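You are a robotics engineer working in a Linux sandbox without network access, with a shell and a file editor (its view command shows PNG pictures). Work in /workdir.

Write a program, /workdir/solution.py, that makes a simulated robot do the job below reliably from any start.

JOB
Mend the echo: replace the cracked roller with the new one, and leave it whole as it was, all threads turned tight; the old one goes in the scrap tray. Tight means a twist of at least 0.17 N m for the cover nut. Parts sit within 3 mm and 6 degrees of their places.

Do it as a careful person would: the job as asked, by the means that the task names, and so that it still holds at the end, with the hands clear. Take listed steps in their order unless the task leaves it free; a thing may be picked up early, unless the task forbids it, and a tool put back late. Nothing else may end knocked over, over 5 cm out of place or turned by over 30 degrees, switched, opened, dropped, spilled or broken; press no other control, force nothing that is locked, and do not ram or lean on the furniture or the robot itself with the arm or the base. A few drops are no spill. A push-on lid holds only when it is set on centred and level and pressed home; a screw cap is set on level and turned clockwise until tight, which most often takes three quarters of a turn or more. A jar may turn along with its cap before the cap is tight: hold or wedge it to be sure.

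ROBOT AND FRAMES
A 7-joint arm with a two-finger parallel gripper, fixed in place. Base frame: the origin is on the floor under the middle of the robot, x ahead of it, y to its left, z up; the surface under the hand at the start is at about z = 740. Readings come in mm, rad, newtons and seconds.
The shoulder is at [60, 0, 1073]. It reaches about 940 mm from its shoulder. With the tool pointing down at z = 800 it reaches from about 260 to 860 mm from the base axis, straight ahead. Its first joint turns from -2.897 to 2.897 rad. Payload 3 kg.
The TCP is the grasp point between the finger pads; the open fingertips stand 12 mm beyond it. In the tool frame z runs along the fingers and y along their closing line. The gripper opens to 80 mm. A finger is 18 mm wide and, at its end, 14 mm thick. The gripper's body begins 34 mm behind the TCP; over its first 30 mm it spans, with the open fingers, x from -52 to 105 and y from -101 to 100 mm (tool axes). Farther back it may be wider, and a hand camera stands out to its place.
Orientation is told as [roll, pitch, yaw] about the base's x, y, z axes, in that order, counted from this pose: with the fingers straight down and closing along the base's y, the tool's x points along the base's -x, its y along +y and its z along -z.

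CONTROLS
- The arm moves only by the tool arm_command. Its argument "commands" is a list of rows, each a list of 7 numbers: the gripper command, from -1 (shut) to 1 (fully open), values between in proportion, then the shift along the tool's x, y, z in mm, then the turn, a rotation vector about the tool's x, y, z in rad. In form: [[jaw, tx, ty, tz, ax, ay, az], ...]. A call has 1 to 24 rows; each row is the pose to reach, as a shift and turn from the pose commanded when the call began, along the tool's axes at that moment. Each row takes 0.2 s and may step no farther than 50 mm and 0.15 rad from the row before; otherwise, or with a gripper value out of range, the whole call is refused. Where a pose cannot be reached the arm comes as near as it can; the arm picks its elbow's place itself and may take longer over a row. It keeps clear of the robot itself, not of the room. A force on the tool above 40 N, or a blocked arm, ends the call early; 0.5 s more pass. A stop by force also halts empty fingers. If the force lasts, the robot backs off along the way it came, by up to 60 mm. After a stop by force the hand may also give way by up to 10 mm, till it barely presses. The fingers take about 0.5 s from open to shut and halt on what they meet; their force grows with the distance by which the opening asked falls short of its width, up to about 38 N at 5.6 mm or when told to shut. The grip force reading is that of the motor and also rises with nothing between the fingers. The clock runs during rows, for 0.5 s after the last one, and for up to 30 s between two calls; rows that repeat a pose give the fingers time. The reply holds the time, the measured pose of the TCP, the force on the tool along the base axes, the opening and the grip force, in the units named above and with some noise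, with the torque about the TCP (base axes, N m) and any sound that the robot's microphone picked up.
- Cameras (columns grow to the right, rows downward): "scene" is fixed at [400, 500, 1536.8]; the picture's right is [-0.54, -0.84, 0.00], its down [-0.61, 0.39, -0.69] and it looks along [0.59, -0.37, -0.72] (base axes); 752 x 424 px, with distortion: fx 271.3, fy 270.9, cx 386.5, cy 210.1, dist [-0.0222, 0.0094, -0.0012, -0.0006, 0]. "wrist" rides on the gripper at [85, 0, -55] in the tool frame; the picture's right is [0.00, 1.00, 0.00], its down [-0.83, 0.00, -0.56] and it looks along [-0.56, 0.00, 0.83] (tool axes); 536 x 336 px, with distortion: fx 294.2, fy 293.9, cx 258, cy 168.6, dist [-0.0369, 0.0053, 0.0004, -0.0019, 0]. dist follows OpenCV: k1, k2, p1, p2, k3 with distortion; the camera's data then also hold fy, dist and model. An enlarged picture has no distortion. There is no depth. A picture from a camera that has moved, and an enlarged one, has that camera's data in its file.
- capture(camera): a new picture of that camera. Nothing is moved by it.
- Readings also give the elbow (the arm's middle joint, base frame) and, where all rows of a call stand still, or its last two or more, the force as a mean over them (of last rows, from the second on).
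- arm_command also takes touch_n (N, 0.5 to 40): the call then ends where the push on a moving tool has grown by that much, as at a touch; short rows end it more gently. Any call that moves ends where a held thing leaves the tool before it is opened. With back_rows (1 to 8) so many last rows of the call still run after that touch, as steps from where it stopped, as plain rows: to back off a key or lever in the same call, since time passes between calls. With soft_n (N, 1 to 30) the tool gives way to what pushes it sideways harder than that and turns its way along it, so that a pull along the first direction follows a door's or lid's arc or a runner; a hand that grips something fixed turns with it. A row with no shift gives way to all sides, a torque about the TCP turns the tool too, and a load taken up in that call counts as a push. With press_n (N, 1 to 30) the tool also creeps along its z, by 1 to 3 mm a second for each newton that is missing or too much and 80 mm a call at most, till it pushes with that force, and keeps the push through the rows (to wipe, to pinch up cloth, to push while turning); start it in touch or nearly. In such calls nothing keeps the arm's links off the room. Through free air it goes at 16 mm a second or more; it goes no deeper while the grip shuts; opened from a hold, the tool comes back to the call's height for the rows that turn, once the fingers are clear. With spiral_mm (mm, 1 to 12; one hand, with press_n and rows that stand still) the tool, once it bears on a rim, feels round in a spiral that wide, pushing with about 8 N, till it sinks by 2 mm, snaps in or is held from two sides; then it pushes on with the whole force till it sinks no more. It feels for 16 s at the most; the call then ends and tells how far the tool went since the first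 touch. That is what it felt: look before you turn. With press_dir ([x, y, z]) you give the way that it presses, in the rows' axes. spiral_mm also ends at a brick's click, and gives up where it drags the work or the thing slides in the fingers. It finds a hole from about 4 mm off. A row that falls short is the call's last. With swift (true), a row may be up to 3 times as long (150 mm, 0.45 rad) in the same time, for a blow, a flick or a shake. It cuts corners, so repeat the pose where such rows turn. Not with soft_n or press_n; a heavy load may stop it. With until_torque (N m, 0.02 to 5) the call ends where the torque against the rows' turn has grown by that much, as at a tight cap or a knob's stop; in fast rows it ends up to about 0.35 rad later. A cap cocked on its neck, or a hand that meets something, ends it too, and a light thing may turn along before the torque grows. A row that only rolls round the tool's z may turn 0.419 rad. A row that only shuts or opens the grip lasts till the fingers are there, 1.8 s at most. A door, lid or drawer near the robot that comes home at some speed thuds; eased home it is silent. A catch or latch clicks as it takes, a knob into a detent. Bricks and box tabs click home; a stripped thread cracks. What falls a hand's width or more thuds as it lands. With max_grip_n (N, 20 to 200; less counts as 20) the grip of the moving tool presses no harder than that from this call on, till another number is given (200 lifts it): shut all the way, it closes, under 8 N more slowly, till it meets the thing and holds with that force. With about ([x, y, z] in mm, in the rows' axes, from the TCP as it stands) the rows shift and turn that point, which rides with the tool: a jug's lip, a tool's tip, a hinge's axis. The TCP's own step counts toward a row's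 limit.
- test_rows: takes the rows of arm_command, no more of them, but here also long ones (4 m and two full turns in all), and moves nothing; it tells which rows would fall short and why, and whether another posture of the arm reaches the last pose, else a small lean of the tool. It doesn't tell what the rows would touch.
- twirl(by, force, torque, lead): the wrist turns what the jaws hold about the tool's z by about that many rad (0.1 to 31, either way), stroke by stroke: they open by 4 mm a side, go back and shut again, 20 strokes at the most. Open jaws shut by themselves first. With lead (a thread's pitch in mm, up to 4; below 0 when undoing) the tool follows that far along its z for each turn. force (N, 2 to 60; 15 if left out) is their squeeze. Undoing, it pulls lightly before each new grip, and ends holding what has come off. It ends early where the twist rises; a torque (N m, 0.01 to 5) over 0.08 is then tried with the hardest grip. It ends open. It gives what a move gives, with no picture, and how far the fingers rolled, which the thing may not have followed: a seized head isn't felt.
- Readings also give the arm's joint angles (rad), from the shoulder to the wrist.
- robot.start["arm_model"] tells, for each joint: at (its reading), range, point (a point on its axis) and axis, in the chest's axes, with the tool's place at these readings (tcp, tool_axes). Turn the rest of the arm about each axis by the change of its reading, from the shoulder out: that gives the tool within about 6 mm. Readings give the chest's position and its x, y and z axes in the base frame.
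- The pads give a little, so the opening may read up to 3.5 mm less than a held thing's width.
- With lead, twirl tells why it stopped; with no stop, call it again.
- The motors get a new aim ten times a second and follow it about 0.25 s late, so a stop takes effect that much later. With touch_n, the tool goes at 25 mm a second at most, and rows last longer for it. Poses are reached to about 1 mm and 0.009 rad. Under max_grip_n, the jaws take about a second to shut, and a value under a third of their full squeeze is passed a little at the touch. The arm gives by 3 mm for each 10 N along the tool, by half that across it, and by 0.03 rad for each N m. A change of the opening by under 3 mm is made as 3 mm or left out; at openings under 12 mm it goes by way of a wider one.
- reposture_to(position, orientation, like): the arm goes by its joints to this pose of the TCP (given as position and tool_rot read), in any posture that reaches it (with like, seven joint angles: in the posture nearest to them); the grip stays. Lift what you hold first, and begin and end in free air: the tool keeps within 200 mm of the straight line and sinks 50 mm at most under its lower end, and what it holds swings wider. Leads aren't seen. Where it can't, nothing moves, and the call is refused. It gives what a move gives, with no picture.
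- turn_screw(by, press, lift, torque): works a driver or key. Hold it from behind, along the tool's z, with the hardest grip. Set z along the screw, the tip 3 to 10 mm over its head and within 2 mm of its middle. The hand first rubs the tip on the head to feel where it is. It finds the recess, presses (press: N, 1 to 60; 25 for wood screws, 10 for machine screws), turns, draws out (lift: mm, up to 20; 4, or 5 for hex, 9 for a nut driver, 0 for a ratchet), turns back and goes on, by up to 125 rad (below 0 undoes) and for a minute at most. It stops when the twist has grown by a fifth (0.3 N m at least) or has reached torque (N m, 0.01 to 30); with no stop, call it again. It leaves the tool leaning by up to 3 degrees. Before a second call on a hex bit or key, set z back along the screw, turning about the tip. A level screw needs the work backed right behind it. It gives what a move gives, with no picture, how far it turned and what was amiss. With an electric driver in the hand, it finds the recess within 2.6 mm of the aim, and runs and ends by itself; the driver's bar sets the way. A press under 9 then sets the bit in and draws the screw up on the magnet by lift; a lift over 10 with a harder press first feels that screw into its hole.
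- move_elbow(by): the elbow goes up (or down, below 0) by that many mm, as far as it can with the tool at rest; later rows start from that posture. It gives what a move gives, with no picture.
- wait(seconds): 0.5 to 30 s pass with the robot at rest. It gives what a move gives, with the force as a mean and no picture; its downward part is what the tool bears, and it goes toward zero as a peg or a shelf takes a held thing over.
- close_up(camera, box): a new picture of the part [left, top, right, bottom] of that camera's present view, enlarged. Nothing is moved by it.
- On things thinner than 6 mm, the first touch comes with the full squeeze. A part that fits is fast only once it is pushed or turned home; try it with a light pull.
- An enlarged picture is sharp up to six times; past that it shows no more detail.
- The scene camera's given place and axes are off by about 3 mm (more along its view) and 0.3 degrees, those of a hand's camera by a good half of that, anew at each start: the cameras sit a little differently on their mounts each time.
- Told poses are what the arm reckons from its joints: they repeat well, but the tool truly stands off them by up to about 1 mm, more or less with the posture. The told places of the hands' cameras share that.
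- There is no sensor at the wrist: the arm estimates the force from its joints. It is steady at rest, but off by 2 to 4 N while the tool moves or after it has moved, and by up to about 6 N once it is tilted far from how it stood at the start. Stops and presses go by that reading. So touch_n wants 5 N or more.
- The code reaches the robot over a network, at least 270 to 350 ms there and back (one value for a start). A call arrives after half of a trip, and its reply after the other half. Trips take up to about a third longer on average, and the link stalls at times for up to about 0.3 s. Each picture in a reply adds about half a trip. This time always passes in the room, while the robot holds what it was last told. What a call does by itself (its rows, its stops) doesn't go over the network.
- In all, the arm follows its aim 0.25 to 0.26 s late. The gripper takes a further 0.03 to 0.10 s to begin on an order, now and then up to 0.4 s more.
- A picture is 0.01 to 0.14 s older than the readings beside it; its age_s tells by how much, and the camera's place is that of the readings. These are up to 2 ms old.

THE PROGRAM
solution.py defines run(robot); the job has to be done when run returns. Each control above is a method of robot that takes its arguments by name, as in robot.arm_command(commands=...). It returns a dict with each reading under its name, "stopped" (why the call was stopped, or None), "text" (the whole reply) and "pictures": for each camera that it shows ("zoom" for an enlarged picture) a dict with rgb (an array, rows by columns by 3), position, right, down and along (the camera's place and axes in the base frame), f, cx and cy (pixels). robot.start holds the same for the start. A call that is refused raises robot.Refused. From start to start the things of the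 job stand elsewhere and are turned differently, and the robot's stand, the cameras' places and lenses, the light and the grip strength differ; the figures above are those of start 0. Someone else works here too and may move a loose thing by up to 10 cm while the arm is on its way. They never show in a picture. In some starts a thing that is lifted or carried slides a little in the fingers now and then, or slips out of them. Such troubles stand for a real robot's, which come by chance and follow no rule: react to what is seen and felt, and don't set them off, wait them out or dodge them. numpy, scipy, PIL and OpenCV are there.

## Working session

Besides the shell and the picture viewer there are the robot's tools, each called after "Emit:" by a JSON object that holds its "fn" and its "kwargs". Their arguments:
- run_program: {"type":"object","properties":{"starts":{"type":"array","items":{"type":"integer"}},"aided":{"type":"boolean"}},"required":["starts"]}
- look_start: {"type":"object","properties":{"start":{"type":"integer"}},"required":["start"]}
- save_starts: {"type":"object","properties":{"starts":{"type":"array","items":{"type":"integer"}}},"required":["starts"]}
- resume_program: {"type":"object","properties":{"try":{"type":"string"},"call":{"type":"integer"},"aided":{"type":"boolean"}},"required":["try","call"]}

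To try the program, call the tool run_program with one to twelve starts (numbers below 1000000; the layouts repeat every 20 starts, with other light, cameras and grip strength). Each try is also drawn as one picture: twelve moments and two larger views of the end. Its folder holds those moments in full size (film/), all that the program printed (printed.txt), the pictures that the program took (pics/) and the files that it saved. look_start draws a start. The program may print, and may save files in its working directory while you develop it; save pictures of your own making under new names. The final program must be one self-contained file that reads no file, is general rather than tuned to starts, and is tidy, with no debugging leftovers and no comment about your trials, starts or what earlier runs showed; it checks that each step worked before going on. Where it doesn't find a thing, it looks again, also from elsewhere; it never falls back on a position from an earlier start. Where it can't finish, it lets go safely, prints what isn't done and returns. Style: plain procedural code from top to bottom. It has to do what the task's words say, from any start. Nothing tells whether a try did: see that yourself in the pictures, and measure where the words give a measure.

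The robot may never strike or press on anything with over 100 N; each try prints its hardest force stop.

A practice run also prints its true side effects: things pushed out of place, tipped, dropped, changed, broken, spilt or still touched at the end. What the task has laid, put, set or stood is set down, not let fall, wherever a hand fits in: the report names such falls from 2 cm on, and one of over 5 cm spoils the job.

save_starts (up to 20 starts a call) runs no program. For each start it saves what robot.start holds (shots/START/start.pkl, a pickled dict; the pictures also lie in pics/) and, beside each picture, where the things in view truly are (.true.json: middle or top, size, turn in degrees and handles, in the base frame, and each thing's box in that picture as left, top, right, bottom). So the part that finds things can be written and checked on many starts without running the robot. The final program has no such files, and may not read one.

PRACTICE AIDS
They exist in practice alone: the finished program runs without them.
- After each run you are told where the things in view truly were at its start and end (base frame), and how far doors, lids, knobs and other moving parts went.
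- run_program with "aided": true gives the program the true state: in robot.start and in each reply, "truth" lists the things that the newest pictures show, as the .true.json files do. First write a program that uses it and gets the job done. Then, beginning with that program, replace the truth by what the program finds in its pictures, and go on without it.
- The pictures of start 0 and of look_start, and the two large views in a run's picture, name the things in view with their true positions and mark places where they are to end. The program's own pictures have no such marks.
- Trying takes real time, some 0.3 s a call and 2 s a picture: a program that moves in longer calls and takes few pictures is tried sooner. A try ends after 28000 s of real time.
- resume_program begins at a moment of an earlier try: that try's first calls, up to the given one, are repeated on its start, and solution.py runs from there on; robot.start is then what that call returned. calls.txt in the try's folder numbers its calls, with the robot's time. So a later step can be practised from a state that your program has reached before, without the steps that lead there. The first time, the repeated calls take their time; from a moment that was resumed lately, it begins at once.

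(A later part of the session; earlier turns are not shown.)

```bash
cd /workdir; ls; wc -l src/* dev/*.py; cat src/a_head.py
```

```text
dev
pics
runs
shots
solution.py
src
src_v1
start0
   129 src/a_head.py
   202 src/b_vision.py
   190 src/c_parts.py
   181 src/d_plan.py
    83 src/e_motion.py
   337 src/f_job.py
    17 dev/b2.py
    18 dev/b3.py
    66 dev/base.py
    59 dev/bundle.py
    10 dev/calls.py
   515 dev/core.py
   954 dev/core_v1.py
    21 dev/held.py
    34 dev/hook.py
    20 dev/lib.py
    12 dev/mont.py
    11 dev/show1.py
    28 dev/t1.py
    29 dev/t10.py
    14 dev/t11.py
    35 dev/t12.py
    18 dev/t2.py
    21 dev/t3.py
    27 dev/t4.py
     9 dev/t5.py
     9 dev/t6.py
    16 dev/t7.py
    20 dev/t8.py
     8 dev/t9.py
    25 dev/vis.py
  3118 total
"""Replace the tape echo's cracked pinch roller.

The nuts, the head cover and the roller's cap come off and are parked on the table, the cracked
roller goes into the scrap tray, and the echo is put together again around the new roller.
Lengths are in mm and angles in rad. Places on the echo are told in its own frame: the origin is the
middle of the deck, x runs along the cover and y towards the rear.
"""
from types import SimpleNamespace

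import cv2
import numpy as np
from scipy.ndimage import gaussian_filter1d, map_coordinates
from scipy.spatial.transform import Rotation

UP = np.array([0.0, 0.0, 1.0])
FINGERS_DOWN = np.diag([-1.0, 1.0, -1.0])
SHOULDER = np.array([60.0, 0.0])
SHOULDER_Z = 1073.0

TABLE_Z = 740.0
DECK_Z = 802.0
DECK_HALF = (116.0, 76.0)
STUDS = ((-98.0, -25.0), (98.0, -25.0))
SPINDLE = (36.0, -25.0)
COVER_MIDDLE = (0.0, -25.0)
NUT_SPOTS = ((-46.0, 27.0), (52.0, 28.0))
CAP_SPOT = (4.0, 27.0)
TAPE_LOOP = ((-72, -9), (67, -9), (101, 19), (73, 61), (-62, 63), (-101, 20), (-72, -9))
# The echo's body, knobs, tape guides, heads, capstan, spindle and studs: x, y, half x, half y, top.
FIXTURES = ((0, 0, 119, 79, DECK_Z), (48, -85, 43, 5, 785),
            (-59.5, 59.5, 6, 6, 815), (70, 57.5, 6, 6, 815), (-97.5, 20.5, 6, 6, 815), (97.5, 21.5, 6, 6, 815),
            (-56, -16.5, 5, 5, 814), (-33, -16.5, 5, 5, 814), (-9.5, -16.5, 5, 5, 814), (36, -6, 2, 2, 820),
            (36, -25, 2, 2, 827), (-98, -25, 4, 4, 847), (98, -25, 4, 4, 847))
TRAVEL_Z = 900.0
LEAN_RANGE = (-0.42, 0.75)
CELL = 4.0
MAP_HALF = 1000.0

# width: the opening read when the part is held. grip: the TCP's height over its middle. squeeze: in newtons.
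# seat: the height of its middle when fitted. tip: the same when it stands on the tip of its pin.
# rings: the round edges seen from above and from below, each as (radius, depth, side), where side 1 is
# brighter inside, -1 darker and 0 either. wall: the depths under the top between which it has its full radius.
NUT = SimpleNamespace(radius=11.65, height=15.0, width=23.0, grip=8.5, squeeze=120, seat=843.5, tip=854.5,
                      rings=(((11.65, 0, 0), (2.77, 0, -1)), ((11.65, 5, 0), (7.0, 0, 0), (2.77, 0, -1))),
                      wall=(0.0, 10.0))
CAP = SimpleNamespace(radius=9.0, height=12.0, width=17.0, grip=9.0, squeeze=30, seat=825.0, tip=833.0,
                      rings=(((8.0, 0, 0), (9.0, 1, 0)), ((9.0, 0, 0), (4.0, 0, -1))), wall=(1.0, 12.3))
ROLLER = SimpleNamespace(radius=15.5, height=14.0, width=30.4, grip=7.6, squeeze=25, seat=811.0, tip=834.0,
                         rings=(((15.5, 0.5, 0), (8.04, 0, 1), (4.1, 0, -1)),) * 2, wall=(0.5, 13.5))
COVER = SimpleNamespace(radius=25.0, height=20.0, width=49.5, grip=5.5, squeeze=25, seat=826.0, tip=840.0)

S = SimpleNamespace()


class Setback(Exception):
    """A step went wrong and can be tried again."""


class Unfinished(Exception):
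    """The job cannot go on."""


# ---------------------------------------------------------------- geometry

def wrap(angle):
    return (angle + np.pi) % (2 * np.pi) - np.pi


def heading(angle):
    return np.array([np.cos(angle), np.sin(angle), 0.0])


def unit(vectors):
    return vectors / np.maximum(np.linalg.norm(vectors, axis=-1, keepdims=True), 1e-9)


def turn_z(angle):
    return Rotation.from_euler('z', angle).as_matrix()


def euler_axes(angles):
    return Rotation.from_euler('xyz', angles).as_matrix()


def tool_axes(yaw, pitch=0.0):
    return euler_axes([0.0, pitch, yaw]) @ FINGERS_DOWN


def yaw_of(axes):
    return np.arctan2(axes[1, 0], axes[0, 0])


def azimuth(point):
    return np.arctan2(point[1] - SHOULDER[1], point[0] - SHOULDER[0])


def reach_of(points):
    return np.linalg.norm(np.asarray(points)[..., :2] - SHOULDER, axis=-1)


def at_height(points, z):
    points = np.asarray(points, float)[..., :2]
    return np.concatenate([points, np.full(points.shape[:-1] + (1,), z)], -1)


def placed(points, pose):
    """Points of a thing that stands at pose, which is x, y and yaw, in the base frame."""
    return points @ turn_z(pose[2]).T + at_height(pose, 0.0)


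def on_echo(place, z):
    return placed(at_height(place, z), S.echo)


def in_echo_frame(points):
    return (points - at_height(S.echo, 0.0)) @ turn_z(S.echo[2])


def square_grid(middle, half, step, z):
    line = np.arange(-half, half + step / 2, step)
    return at_height(np.stack(np.meshgrid(middle[0] + line, middle[1] + line), -1), z)


def block(xs, ys, zs, step):
    """Points no more than step apart that fill a box, given by its ranges along x, y and z."""
    lines = [np.linspace(low, high, int(np.ceil((high - low) / step)) + 1) for low, high in (xs, ys, zs)]
    return np.stack(np.meshgrid(*lines), -1).reshape(-1, 3)
```

```bash
cd /workdir; cat src/b_vision.py
```

```text
# ---------------------------------------------------------------- pictures and edges

def view_of(picture, on_hand=True):
    """A picture with its camera as told, and the pose of the hand that carries it."""
    return SimpleNamespace(
        rgb=picture['rgb'], grey=picture['rgb'].astype(np.float32) @ np.float32([0.5, 0.4, 0.1]),
        told_eye=np.array(picture['position'], float),
        told_axes=np.array([picture['right'], picture['down'], picture['along']], float).T,
        focal=np.array([picture['f'], picture.get('fy', picture['f'])]),
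        centre=np.array([picture['cx'], picture['cy']]) - 0.5, dist=picture.get('dist', np.zeros(5)),
        on_hand=on_hand, position=S.position, axes=S.axes, opening=S.opening)


def eye_of(view):
    return view.told_eye + view.axes @ S.mount[:3] * view.on_hand


def project(view, points):
    """Pixels of points in the base frame, with the hand camera's mounting error taken out."""
    axes = Rotation.from_rotvec(view.axes @ S.mount[3:] * view.on_hand).as_matrix() @ view.told_axes
    local = (points - eye_of(view)) @ axes
    depth = np.maximum(local[..., 2], 1.0)
    x, y = np.clip(local[..., 0] / depth, -2, 2), np.clip(local[..., 1] / depth, -2, 2)
    k1, k2, p1, p2, k3 = view.dist
    r2 = x * x + y * y
    scale = 1 + r2 * (k1 + r2 * (k2 + r2 * k3))
    bent = np.stack([x * scale + 2 * p1 * x * y + p2 * (r2 + 2 * x * x),
                     y * scale + 2 * p2 * x * y + p1 * (r2 + 2 * y * y)], -1)
    return np.where(local[..., 2:] > 1, bent * view.focal + view.centre, -1e4)


def shown(view, points, pixels, margin=2):
    """Which of the points are inside the picture and not behind a finger."""
    rows, columns = view.grey.shape
    inside = (pixels > margin).all(-1) & (pixels < np.array([columns, rows]) - 1 - margin).all(-1)
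    if not view.on_hand:
        return inside
    eye = (eye_of(view) - view.position) @ view.axes
    ray = (points - eye_of(view)) @ view.axes
    share = -eye[0] / np.minimum(ray[..., 0], -1e-6)
    hit = eye + share[..., None] * ray
    return inside & ~((share < 0.9) & (hit[..., 2] < 22) & (abs(hit[..., 1]) > view.opening / 2 - 6))


def sample(image, pixels):
    """Image values at an array (rows, columns, 2) of pixel places."""
    return cv2.remap(image, pixels.astype(np.float32), None, cv2.INTER_LINEAR, borderMode=cv2.BORDER_REPLICATE)


def gradient(grey, blur):
    smooth = cv2.GaussianBlur(np.log(grey + 20), (0, 0), blur)
    return np.dstack([cv2.Sobel(smooth, cv2.CV_32F, 1, 0), cv2.Sobel(smooth, cv2.CV_32F, 0, 1)]) * blur / 8


def edge_pixels(view, points, tangents):
    """Pixels of an outline and the normals that point to its left, which is a top face's inside."""
    pixels = project(view, points)
    along = unit(project(view, points + 0.2 * tangents) - pixels)
    return pixels, np.stack([along[..., 1], -along[..., 0]], -1)


def edge_support(view, slopes, outline):
    """How well each of many outlines lies on the picture's edges, from 0 to 1."""
    points, tangents, sides, weights = outline
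    pixels, normals = edge_pixels(view, points, tangents)
    slope = sample(slopes, pixels)
    across = (slope * normals).sum(-1)
    along2 = (slope * slope).sum(-1) - across ** 2
    support = across ** 2 / (across ** 2 + 4 * along2 + 0.018 ** 2) * (across * sides >= 0)
    seen = weights * shown(view, points, pixels)
    return (support * seen).sum(-1) / np.maximum(seen.sum(-1), 0.8 * weights.sum(-1))


def find_edges(view, outline, reach):
    """The strongest edge within reach (pixels) of each point of an outline, and how many were sought."""
    points, tangents, sides, weights = outline
    pixels, normals = edge_pixels(view, points, tangents)
    index = np.flatnonzero(shown(view, points, pixels, reach + 2) & (weights > 0))
    pixels, normals, sides = pixels[index], normals[index], sides[index, None]
    steps = np.arange(-reach - 2, reach + 2.1, 0.25)
    lines = pixels[:, None] + steps[:, None] * normals[:, None]
    aside = normals[:, None, ::-1] * [1, -1]
    profile = sum(map_coordinates(view.grey, np.moveaxis(lines + k * aside, -1, 0)[::-1], order=1, mode='nearest')
                  for k in (-1, 0, 1)) / 3
    slope = 4 * gaussian_filter1d(profile, 3, axis=1, order=1)
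    slope = np.where(sides == 0, abs(slope), slope * sides)
    best = np.argmax(slope[:, 8:-8], axis=1) + 8
    before, peak, after = (slope[np.arange(len(index)), best + k] for k in (-1, 0, 1))
    offset = steps[best] + 0.125 * (before - after) / np.minimum(before - 2 * peak + after, -1e-6)
    good = (peak > 1 + 0.02 * profile.mean(1)) & (peak > before) & (peak > after)
    return index[good], (pixels + offset[:, None] * normals)[good], normals[good], len(index)


def fit_edges(views, outline_of, start, spread, reaches):
    """Fit the numbers of outline_of(numbers, view) to the edges in the views.

    spread is how far each number may be from its start. Returns the numbers, the share of the
    visible outline that was found on an edge, and how many points that is.
    """
    start, spread = np.array(start, float), np.array(spread, float)
    numbers = start.copy()
    for reach in reaches:
        edges = [find_edges(view, outline_of(numbers, view), reach) for view in views]

        def misfit(trial):
            return np.concatenate([((project(view, outline_of(trial, view)[0][index]) - pixels) * normals).sum(-1)
                                   for view, (index, pixels, normals, _) in zip(views, edges)])

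        for _ in range(5):
            errors = misfit(numbers)
            jacobian = np.array([misfit(numbers + 0.01 * step) - errors for step in np.diag(spread)]).T / 0.01
            trust = 1 / (1 + (errors / (0.2 * reach)) ** 2)
            normal = jacobian.T @ (jacobian * trust[:, None]) + np.eye(len(spread))
            numbers -= spread * np.linalg.solve(normal, jacobian.T @ (errors * trust) + (numbers - start) / spread)
    found = int((abs(misfit(numbers)) < 0.4 * reaches[-1]).sum())
    return numbers, found / max(1, sum(edge[3] for edge in edges)), found


def polyline(corners, step, side, z):
    """Points, tangents and sides along level, straight edges."""
    points, tangents = [], []
    for a, b in zip(at_height(corners[:-1], z), at_height(corners[1:], z)):
        count = max(1, round(np.linalg.norm(b - a) / step))
        points += [a + (b - a) * (i + 0.5) / count for i in range(count)]
        tangents += [unit(b - a)] * count
    return np.array(points), np.array(tangents), np.full(len(points), side)


# ---------------------------------------------------------------- the echo

DECK_EDGES = polyline(np.array([(-1, -1), (1, -1), (1, 1), (-1, 1), (-1, -1)]) * DECK_HALF, 4.0, 1, DECK_Z)


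def deck_outline(pose, view=None):
    points, tangents, sides = DECK_EDGES
    return placed(points, pose), tangents @ turn_z(pose[2]).T, sides, np.ones(len(sides))


def deck_candidates(views, count=4):
    """Poses at which a bright rectangle of the deck's size and height shows in the views."""
    grid = square_grid((0, 0), 900, 3.0, DECK_Z)
    field, seen = np.zeros(grid.shape[:2] + (2,), np.float32), np.zeros(grid.shape[:2], np.float32)
    for view in views:
        pixels = project(view, grid)
        visible = shown(view, grid, pixels, 5)
        slope = gradient(sample(cv2.GaussianBlur(view.grey, (0, 0), 0.7), pixels), 1.3)
        field += visible[..., None] * slope / (np.linalg.norm(slope, axis=-1, keepdims=True) + 0.08)
        seen += visible
    field /= np.sqrt(np.maximum(seen, 1))[..., None]
    best, best_yaw = np.zeros_like(seen), np.zeros_like(seen)
    for yaw in np.arange(0, np.pi, np.pi / 60):
        points, tangents = deck_outline((0, 0, yaw))[:2]
        kernel = np.zeros((97, 97, 2), np.float32)
        cells = np.round(points[:, :2] / 3).astype(int) + 48
        np.add.at(kernel, (cells[:, 1], cells[:, 0]), np.cross(UP, tangents)[:, :2])
        score = sum(cv2.filter2D(field[..., k], -1, kernel[..., k]) for k in (0, 1))
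        best_yaw[score > best] = yaw
        best = np.maximum(best, score)
    best[(reach_of(grid) < 250) | (reach_of(grid) > 850)] = 0
    poses = []
    for _ in range(count):
        cell = np.unravel_index(np.argmax(best), best.shape)
        poses.append(np.array([*grid[cell][:2], best_yaw[cell]]))
        best[np.linalg.norm(grid - grid[cell], axis=-1) < 50] = 0
    return poses


def find_deck(views):
    """The deck's pose, up to a half turn, and the share of its outline that the best view confirms."""
    results = []
    for pose in deck_candidates(views):
        for view in views:
            fitted, share, found = fit_edges([view], deck_outline, pose, (5, 5, 0.05), (7, 4, 3))
            results.append((min(share, found / len(DECK_EDGES[0]) / 0.8), fitted))
    share, pose = max(results, key=lambda result: result[0])
    return pose, share


def face_front(views, pose):
    """Turn a deck pose by half a turn if the dark cover lies on its rear half."""
    strip = np.stack(np.meshgrid(np.arange(-60, 61, 5.0), np.arange(-35, -19, 5.0)), -1)
    brightness = []
    for yaw in (pose[2], pose[2] + np.pi):
        points = placed(at_height(strip, COVER.seat + COVER.height / 2), (pose[0], pose[1], yaw))
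        values = [sample(view.grey, project(view, points))[shown(view, points, project(view, points))]
                  for view in views]
        brightness.append(np.median(np.concatenate(values)))
    return np.array([pose[0], pose[1], wrap(pose[2] + np.pi * (brightness[0] > brightness[1]))])


def calibrate(views):
    """Fit the echo's pose and the hand camera's mounting error to the deck as seen from all sides."""
    def outline_of(numbers, view):
        S.mount = numbers[3:]
        return deck_outline(numbers)

    numbers, share, _ = fit_edges(views, outline_of, [*S.echo, *S.mount],
                                  (5, 5, 0.05, 2, 2, 3, 0.005, 0.005, 0.005), (9, 6, 3, 2))
    S.echo, S.mount = numbers[:3], numbers[3:]
    return share
```

```bash
cd /workdir; cat src/c_parts.py
```

```text
# ---------------------------------------------------------------- the table and the loose things

def echo_distance(points, knobs=11.0):
    """Level distance from the echo's body and the knobs on its front; below 0 over it."""
    outside = abs(in_echo_frame(points)[..., :2] + (0, knobs / 2)) - (120, 80 + knobs / 2)
    return np.linalg.norm(np.maximum(outside, 0), axis=-1) + np.minimum(outside.max(-1), 0)


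def behind_echo(view, points):
    eye = eye_of(view)
    crossings = [points + (eye - points) * (z - points[..., 2:]) / (eye[2] - points[..., 2:])
                 for z in (TABLE_Z + 25, DECK_Z)]
    return (echo_distance(points) < 0) | (echo_distance(crossings[0]) < 0) | (echo_distance(crossings[1]) < 0)


def colours_at(view, points):
    """Log colours at a grid of points on the table, and where the view shows them."""
    pixels = project(view, points)
    colours = np.log(sample(cv2.GaussianBlur(view.rgb.astype(np.float32), (0, 0), 1.2), pixels) + 5)
    return colours, shown(view, points, pixels, 4) & ~behind_echo(view, points)


def distance_map(mask):
    return cv2.distanceTransform(np.uint8(mask), cv2.DIST_L2, 5) * CELL


def map_cells(values, points):
    last = len(values) - 1
    cells = np.clip(np.round((points[..., :2] / MAP_HALF + 1) * last / 2).astype(int), 0, last)
    return cells[..., 1], cells[..., 0]


def map_value(values, points):
    return values[map_cells(values, points)]


def map_table(views):
    """Map the table by its colour: the bare room round each spot, and where the hand may meet clutter."""
    grid = square_grid((0, 0), MAP_HALF, CELL, TABLE_Z)
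    gap = echo_distance(grid)
    layers = [colours_at(view, grid) for view in views]
    near = np.concatenate([(colours[..., 0] - colours[..., 2])[seen & (gap > 25) & (gap < 130)]
                           for colours, seen in layers])
    counts, bounds = np.histogram(near, np.arange(-0.5, 0.7, 0.01))
    tint = bounds[np.argmax(gaussian_filter1d(counts.astype(float), 2))] + 0.005
    bare = np.zeros(gap.shape, bool)
    clutter = np.float32((reach_of(grid) > 450) & (gap > 30))
    for colours, seen in layers:
        warmth = colours[..., 0] - colours[..., 2] - tint
        plain = seen & (abs(warmth) < 0.07) & (np.linalg.norm(np.gradient(colours[..., 1]), axis=0) < 0.06)
        bare |= plain
        if plain.any():
            light_wood = (colours[..., 0] > np.median(colours[..., 0][plain])) & ~is_red(colours)
            clutter = np.where(seen & (warmth > 0.3), 0.1 * light_wood, clutter)
    bare = cv2.morphologyEx(np.uint8(bare), cv2.MORPH_OPEN, np.ones((5, 5), np.uint8))
    _, labels, stats, _ = cv2.connectedComponentsWithStats(bare, connectivity=4)
    bare = np.isin(labels, [k for k in np.unique(labels[gap < 60]) if k and stats[k, cv2.CC_STAT_AREA] > 400])
    if not bare.any():
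        raise Unfinished('no bare table was found')
    hull = cv2.convexHull(np.argwhere(bare)[:, ::-1].astype(np.int32))
    S.room = distance_map(bare)
    S.on_table = distance_map(cv2.fillConvexPoly(np.zeros(gap.shape, np.uint8), hull, 1) == 0) < 25
    S.clutter = cv2.morphologyEx(np.float32(clutter * ~bare), cv2.MORPH_OPEN, np.ones((9, 9), np.uint8))


def is_red(colours):
    red, green, blue = np.moveaxis(colours, -1, 0)
    return (red - green > 0.42) & (red - green > 1.25 * (green - blue))


def find_tray(view):
    """The red tray's middle and yaw, and whether the view shows all of it; None if it shows none."""
    grid = square_grid(eye_of(view), 600, 3.0, TABLE_Z + 13)
    colours, seen = colours_at(view, grid)
    red = np.uint8(is_red(colours) & seen & map_value(S.on_table, grid))
    red = cv2.morphologyEx(red, cv2.MORPH_CLOSE, np.ones((5, 5), np.uint8))
    best = None
    for contour in cv2.findContours(red, cv2.RETR_EXTERNAL, cv2.CHAIN_APPROX_NONE)[0]:
        middle, sides, angle = cv2.minAreaRect(np.float32(grid[contour[:, 0, 1], contour[:, 0, 0], :2]))
        area = 9 * cv2.contourArea(contour)
        if area > 2500 and max(sides) < 140 and (best is None or area > best.area):
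            best = SimpleNamespace(middle=np.array(middle), yaw=np.radians(angle), area=area,
                                   whole=min(sides) > 92 and area > 0.8 * sides[0] * sides[1])
    return best


# ---------------------------------------------------------------- the parts in pictures

def round_outline(part, middles, axes, eye):
    """The edges of round parts as seen from eye: points, tangents, sides and weights."""
    middles, axis = middles[..., None, :], axes[..., None, :, 2]
    sight = eye - middles
    upper = (sight * axis).sum(-1, keepdims=True) > 0
    axis = np.where(upper, axis, -axis)
    over = (sight * axis).sum(-1, keepdims=True)
    flat = sight - over * axis
    toward = unit(flat)
    aside = np.cross(axis, toward)
    tables = [np.array([(radius, depth, angle, side, 0) for radius, depth, side in rings
                        for angle in np.linspace(0, 2 * np.pi, 48 // len(rings), endpoint=False)]
                       + [(part.radius, far, angle, 0, 1) for angle in np.linspace(-1.1, 1.1, 12)]
                       + [(part.radius, depth, angle, 0, 2) for angle in (-1.5, 1.5)
                          for depth in np.linspace(near + 2, far - 2, 4)])
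              for rings, (near, far) in zip(part.rings, (part.wall, part.height - np.flip(part.wall)))]
    radius, depth, angle, sides, kind = np.split(np.where(upper, *tables), 5, axis=-1)
    points = middles + (part.height / 2 - depth) * axis + radius * (np.cos(angle) * toward + np.sin(angle) * aside)
    tangents = np.where(kind == 2, axis, np.cos(angle) * aside - np.sin(angle) * toward)
    distance = np.linalg.norm(sight, axis=-1, keepdims=True)
    wall = np.clip((np.linalg.norm(flat, axis=-1, keepdims=True) - part.radius) / distance / 0.3, 0, 1)
    face = np.clip((over - part.height / 2) / distance / 0.2, 0, 1)
    weights = np.where(kind > 0, wall, np.where((radius < 0.8 * part.radius) | (np.cos(angle) > 0), face, depth != 1))
    return points, tangents, sides[..., 0], weights[..., 0]


def cover_edges():
    """Points, tangents and sides of the dark end frames and ears, and of the clear hood's long edges."""
    half = [polyline(np.array(corners, float), step, side, z) for corners, step, side, z in (
        ([(79.5, 13), (79.5, 25), (73.5, 25), (73.5, -25), (79.5, -25), (79.5, -13)], 5.0, -1, 10.0),
        ([(82, -12), (110, -12), (110, 12), (82, 12)], 5.0, -1, 10.0),
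        ([(70, 25), (-70, 25)], 14.0, 0, 10.0), ([(70, 25), (-70, 25)], 20.0, 0, -10.0))]
    points, tangents, sides = (np.concatenate(column) for column in zip(*half))
    return np.vstack([points, points * [-1, -1, 1]]), np.vstack([tangents, -tangents]), np.tile(sides, 2)


COVER_EDGES = cover_edges()


def cover_outline(middles, axes, eye):
    points, tangents, sides = COVER_EDGES
    points = middles[..., None, :] + points @ np.swapaxes(axes, -1, -2)
    tangents = np.broadcast_to(tangents @ np.swapaxes(axes, -1, -2), points.shape)
    up = axes[..., None, :, 2]
    facing = ((eye - points) * np.cross(tangents, up)).sum(-1) > 0
    return points - 3.0 * (facing & (sides != 0))[..., None] * up, tangents, sides, np.ones(points.shape[:-1])


def part_outline(part, middles, axes, view):
    if part is COVER:
        return cover_outline(middles, axes, eye_of(view))
    return round_outline(part, middles, axes, eye_of(view))


def pixels_per_mm(view, points):
    return view.focal[0] / np.median(np.linalg.norm(points - eye_of(view), axis=-1))


def pose_scores(views, part, middles, axes, grain):
    """How well the views confirm each of many poses of a part, from 0 to 1; grain is the error allowed."""
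    scores = np.zeros(len(middles))
    for view in views:
        slopes = gradient(view.grey, max(0.9, 0.6 * grain * pixels_per_mm(view, middles)))
        for first in range(0, len(middles), 2000):
            some = slice(first, first + 2000)
            scores[some] += edge_support(view, slopes, part_outline(part, middles[some], axes[some], view))
    return scores / len(views)


def nudged(middles, axes, steps):
    return middles + steps[..., :3], Rotation.from_rotvec(steps[..., 3:]).as_matrix() @ axes


def fit_pose(views, part, middle, axes, freedom):
    """The score, middle and axes of the pose that fits the views best.

    Each row of freedom is a shift and a turn by which the part may be off the given pose, either way.
    """
    random = np.random.default_rng(0)
    freedom = np.array(freedom, float)
    count = 250 * len(freedom) ** 2
    best = np.zeros((1, len(freedom)))
    for spread, grain in ((1.0, 1.2), (0.3, 0.8), (0.15, 0.5), (0.06, 0.4)):
        tries = random.choice(best, count) + spread * random.uniform(-1, 1, (count, len(freedom)))
        tries = np.vstack([best, np.clip(tries, -1, 1)])
        scores = pose_scores(views, part, *nudged(middle, axes, tries @ freedom), grain)
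        best = tries[np.argsort(0.04 * np.linalg.norm(tries, axis=-1) - scores)[:round(100 * spread)]]
        best = np.vstack([best, np.zeros(len(freedom))])

    def outline_of(numbers, view):
        return part_outline(part, *nudged(middle, axes, numbers @ freedom), view)

    scale = pixels_per_mm(views[0], middle)
    numbers = fit_edges(views, outline_of, best[0], np.full(len(freedom), 0.1),
                        (max(2, round(0.6 * scale)), max(2, round(0.35 * scale))))[0]
    return (scores.max(), *nudged(middle, axes, numbers @ freedom))


def freedom_of(shifts=(), turns=()):
    return [[*shift, 0, 0, 0] for shift in shifts] + [[0, 0, 0, *turn] for turn in turns]
```

```bash
cd /workdir; cat src/d_plan.py
```

```text
# ---------------------------------------------------------------- what stands on the table

def new_item(name, part, place=None, spot=None):
    """A part of the job; place is where on the echo it is fitted, spot where on the deck it waits."""
    item = SimpleNamespace(name=name, part=part, place=place, spot=spot, lost=False, middle=None, axes=np.eye(3))
    item.middle, item.axes = on_echo(place, part.seat), turn_z(S.echo[2])
    return item


def surface_of(part, step):
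    """Points on a part in its own frame."""
    if part is COVER:
        return np.vstack([block((-80, 80), (-25, 25), (10, 10), step), block((-110, 110), (-12, 12), (10, 10), step),
                          block((-80, 80), (-25, -25), (-10, 8), step), block((-80, 80), (25, 25), (-10, 8), step)])
    radius, angle, z = block((0, part.radius / step), (0, 2 * np.pi * part.radius / step),
                             (-part.height / 2 / step, part.height / 2 / step), 1.0).T * step
    skin = (radius == radius.max()) | (abs(z) == z.max())
    return np.stack([radius * np.cos(angle / part.radius), radius * np.sin(angle / part.radius), z], -1)[skin]


ECHO_POINTS = np.vstack([block((x - dx, x + dx), (y - dy, y + dy), (z, z), 1.3) for x, y, dx, dy, z in FIXTURES]
                        + [polyline(np.array(TAPE_LOOP, float), 1.0, 0, 812.0)[0]])
TRAY_POINTS = block((-49, 49), (-49, 49), (TABLE_Z, TABLE_Z), 1.3)
TRAY_POINTS[:, 2] += np.where(abs(TRAY_POINTS[:, :2]).max(-1) > 45, 26, 4)


def height_map(but=None):
    """The height of the table and of the known things on it, leaving out one part."""
    points = np.vstack([placed(ECHO_POINTS, S.echo), placed(TRAY_POINTS, S.tray)]
                       + [item.middle + surface_of(item.part, 1.3) @ item.axes.T for item in S.items
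                          if item is not but and item is not S.held and not item.lost])
    ground = np.full((1001, 1001), TABLE_Z, np.float32)
    np.maximum.at(ground, map_cells(ground, points), points[:, 2])
    return ground


def widened(ground, margin):
    size = 2 * round(margin / 2) + 1
    return cv2.dilate(ground, cv2.getStructuringElement(cv2.MORPH_ELLIPSE, (size, size)))


def headroom(ground, origins, offsets):
    """How far the lowest of some points is over the ground, for each of many origins."""
    points = origins[..., None, :] + offsets
    return (points[..., 2] - map_value(ground, points)).min(-1)


# ---------------------------------------------------------------- room for the hand

HAND_BODY = block((-52, 105), (-101, 101), (-34, -34), 8.0)
HAND_BULK = block((-52, 105), (-101, 101), (-34, -34), 25.0)


def finger_points(opening):
    finger = np.vstack([block((-9, 9), (0, thickness), (z, z), 4.0)
                        for z, thickness in ((12, 14), (0, 16), (-12, 20), (-24, 24))]) + (0, opening / 2, 0)
    return np.vstack([finger, finger * (1, -1, 1)])


def wrist_turn(yaw, point):
    """A tool yaw counted from the arm's direction, within the last joint's range."""
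    return wrap(yaw - azimuth(np.asarray(point).T) - 0.785) + 0.785


def posture_cost(tcps, yaw, pitch):
    """How awkward a pose is for the arm: stretched, with a straight wrist or near the last joint's stop."""
    x, _, z = tool_axes(yaw, pitch).T
    outward = unit(at_height(tcps - at_height(SHOULDER, 0.0), 0.0))
    for _ in range(3):
        side = unit(outward - (outward @ z)[:, None] * z)
        span = tcps - 207 * z - 88 * side - at_height(SHOULDER, SHOULDER_Z)
        length = np.linalg.norm(span, axis=-1, keepdims=True)
        level = unit(at_height(span, 0.0))
        slope = np.arcsin(span[:, 2:] / length) - np.arccos(np.clip((length ** 2 + 47500) / (786 * length), -1, 1))
        outward = np.cos(slope + 0.21) * level + np.sin(slope + 0.21) * UP
    bend = np.arccos(outward @ z)
    turn = wrap(np.arctan2(np.cross(side, x) @ z, -side @ x) - 0.785) + 0.785
    return (100 * (length[:, 0] > 705) + 30 * np.maximum(0, 0.3 - bend) + 1.5 * abs(turn - 0.4)
            + 100 * (np.maximum(abs(turn - 0.785), abs(wrist_turn(yaw, tcps) - 0.785)) > 2.45))


def clearance_maps(item):
    """The ground at three margins without a part, for the fingers, and with it, for the hand's body."""
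    ground = height_map(but=item)
    return [widened(ground, margin) for margin in (2, 5, 10)] + [widened(height_map(), 7)]


def hand_cost(maps, tcps, yaw, pitch, opening):
    """How bad it is to have the hand at each of these places; 100 or more rules it out."""
    axes = tool_axes(yaw, pitch)
    body_room = headroom(maps[3], tcps, HAND_BODY @ axes.T)
    cost = 100 * (body_room < 2) + 0.7 * np.maximum(0, 14 - body_room) + posture_cost(tcps, yaw, pitch)
    for ground, penalty in zip(maps, (100, 12, 3)):
        cost += penalty * (headroom(ground, tcps, finger_points(opening) @ axes.T) < 1)
    return cost + 60 * map_value(S.clutter, tcps[:, None] + HAND_BULK @ axes.T).mean(-1)


def levelling_pitch(part, axes_in_tool):
    """The tool's pitch at which a held part stands upright. A roller does so on either face."""
    x, _, z = axes_in_tool[:, 2]
    pitch = np.arctan2(x, -z)
    return wrap(2 * pitch - 0.4) / 2 + 0.2 if part is ROLLER else pitch


def closing_lines(item):
    """The tool's yaws at which a part can be gripped as it lies, each with the width that the fingers meet."""
    part, axis = item.part, item.axes[:, 2]
    if part is COVER:
        return [(yaw_of(item.axes) + turn, part.width if abs(axis[2]) > 0.5 else part.height) for turn in (0, np.pi)]
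    if abs(axis[2]) > 0.97:
        return [(yaw, part.width) for yaw in S.echo[2] + np.arange(0, 2 * np.pi, np.pi / 24)]
    along = np.arctan2(axis[1], axis[0])
    across = [(along + turn, part.height) for turn in (-np.pi / 2, np.pi / 2)] * int(abs(axis[2]) < 0.3)
    return [(along + turn, part.width) for turn in (0, np.pi)] + across


def choose_grasp(item):
    """The best way to take a part as it lies, so that it can be set down upright: TCP, yaw, pitch and width."""
    part, maps, options = item.part, clearance_maps(item), []
    flat = abs(item.axes[2, 2]) > 0.9
    grip = part.grip if flat else 3.0
    lifts = grip + np.array([0.0, 1.5, 3.0, 4.5, 6.0])
    tcps = item.middle + lifts[:, None] * UP
    for yaw, width in closing_lines(item):
        for pitch in (0.0, 0.2, -0.2, 0.32, -0.32, -0.42, 0.45, 0.6, 0.75):
            level = levelling_pitch(part, tool_axes(yaw, pitch).T @ item.axes) * (item.place is not None)
            left = abs(level - np.clip(level, *LEAN_RANGE)) if width == part.width else np.pi / 2
            costs = (hand_cost(maps, tcps, yaw, pitch, width + 10) + 3 * (lifts - grip)
                     + 12 * abs(pitch) + 20 * (abs(level) > 0.1) + 35 * left * (item.place is not None))
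            options.append((costs.min(), np.argmin(costs), yaw, pitch, width))
    cost, index, yaw, pitch, width = min(options)
    print('  grasp', item.name, round(cost, 1), lifts[index], round(wrist_turn(yaw, item.middle), 2), pitch, width)
    return tcps[index], yaw, pitch, width


def resting_tcps(spots, floor, yaw, pitch):
    """The TCPs at which the held part stands on a floor with its middle over the spots."""
    axes = tool_axes(yaw, pitch)
    lowest = (surface_of(S.held.part, 3.0) @ (axes @ S.held_axes).T)[:, 2].min()
    return at_height(spots, floor - lowest) - axes @ S.held_middle


def choose_place(spots, floor, spot_costs):
    """The best of some spots to stand the held part on, as upright as can be: cost, TCP, yaw and pitch."""
    item, maps, options = S.held, clearance_maps(S.held), []
    level = levelling_pitch(item.part, S.held_axes)
    for pitch in np.unique(np.clip(level, *np.multiply(LEAN_RANGE, [[1.0], [0.9], [0.75], [0.3]]).T)):
        for yaw in S.tray[2] + np.arange(0, 2 * np.pi, np.pi / 12):
            tcps = resting_tcps(spots, floor, yaw, pitch)
            axes = tool_axes(yaw, pitch)
            hover = np.clip(1.5 - headroom(np.full((2, 2), floor), tcps[0], finger_points(0) @ axes.T), 0, 6)
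            tcps += hover * UP
            outline = (S.held_middle + surface_of(item.part, 12.0) @ S.held_axes.T) @ axes.T
            costs = (hand_cost(maps, tcps, yaw, pitch, S.opening + 10) + spot_costs(tcps[:, None] + outline)
                     + 100 * (headroom(maps[2], tcps, outline) < -3) + 40 * abs(level - pitch) + hover)
            options.append((costs.min(), *tcps[np.argmin(costs)], yaw, pitch))
    cost, *tcp, yaw, pitch = min(options)
    cost -= 40 * abs(level - pitch)
    print('  place', item.name, round(cost, 1), np.array(tcp), round(wrist_turn(yaw, tcp), 2), round(pitch, 2), round(level, 2))
    return cost, np.array(tcp), yaw, pitch


def table_place():
    """Where and how the hand best stands the held part on the bare table."""
    spots = square_grid(S.position, 400, 16.0, TABLE_Z).reshape(-1, 3)
    spots = spots[(map_value(S.room, spots) > S.held.part.radius + 6) & (reach_of(spots) > 320)]

    def spot_costs(outlines):
        room = map_value(S.room, outlines).min(-1)
        return (100 * (room < 2) + 0.5 * np.maximum(0, 40 - room)
                + 0.05 * np.linalg.norm(outlines.mean(1) - S.position, axis=-1))

    return choose_place(spots, TABLE_Z, spot_costs)


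def tray_place():
    """Where and how the hand best stands the held part in the tray."""
    spots = placed(square_grid((0, 0), 18, 6.0, 0.0).reshape(-1, 3), S.tray)
    return choose_place(spots, TABLE_Z + 4, lambda _: 0.2 * np.linalg.norm(spots[:, :2] - S.tray[:2], axis=-1))
```

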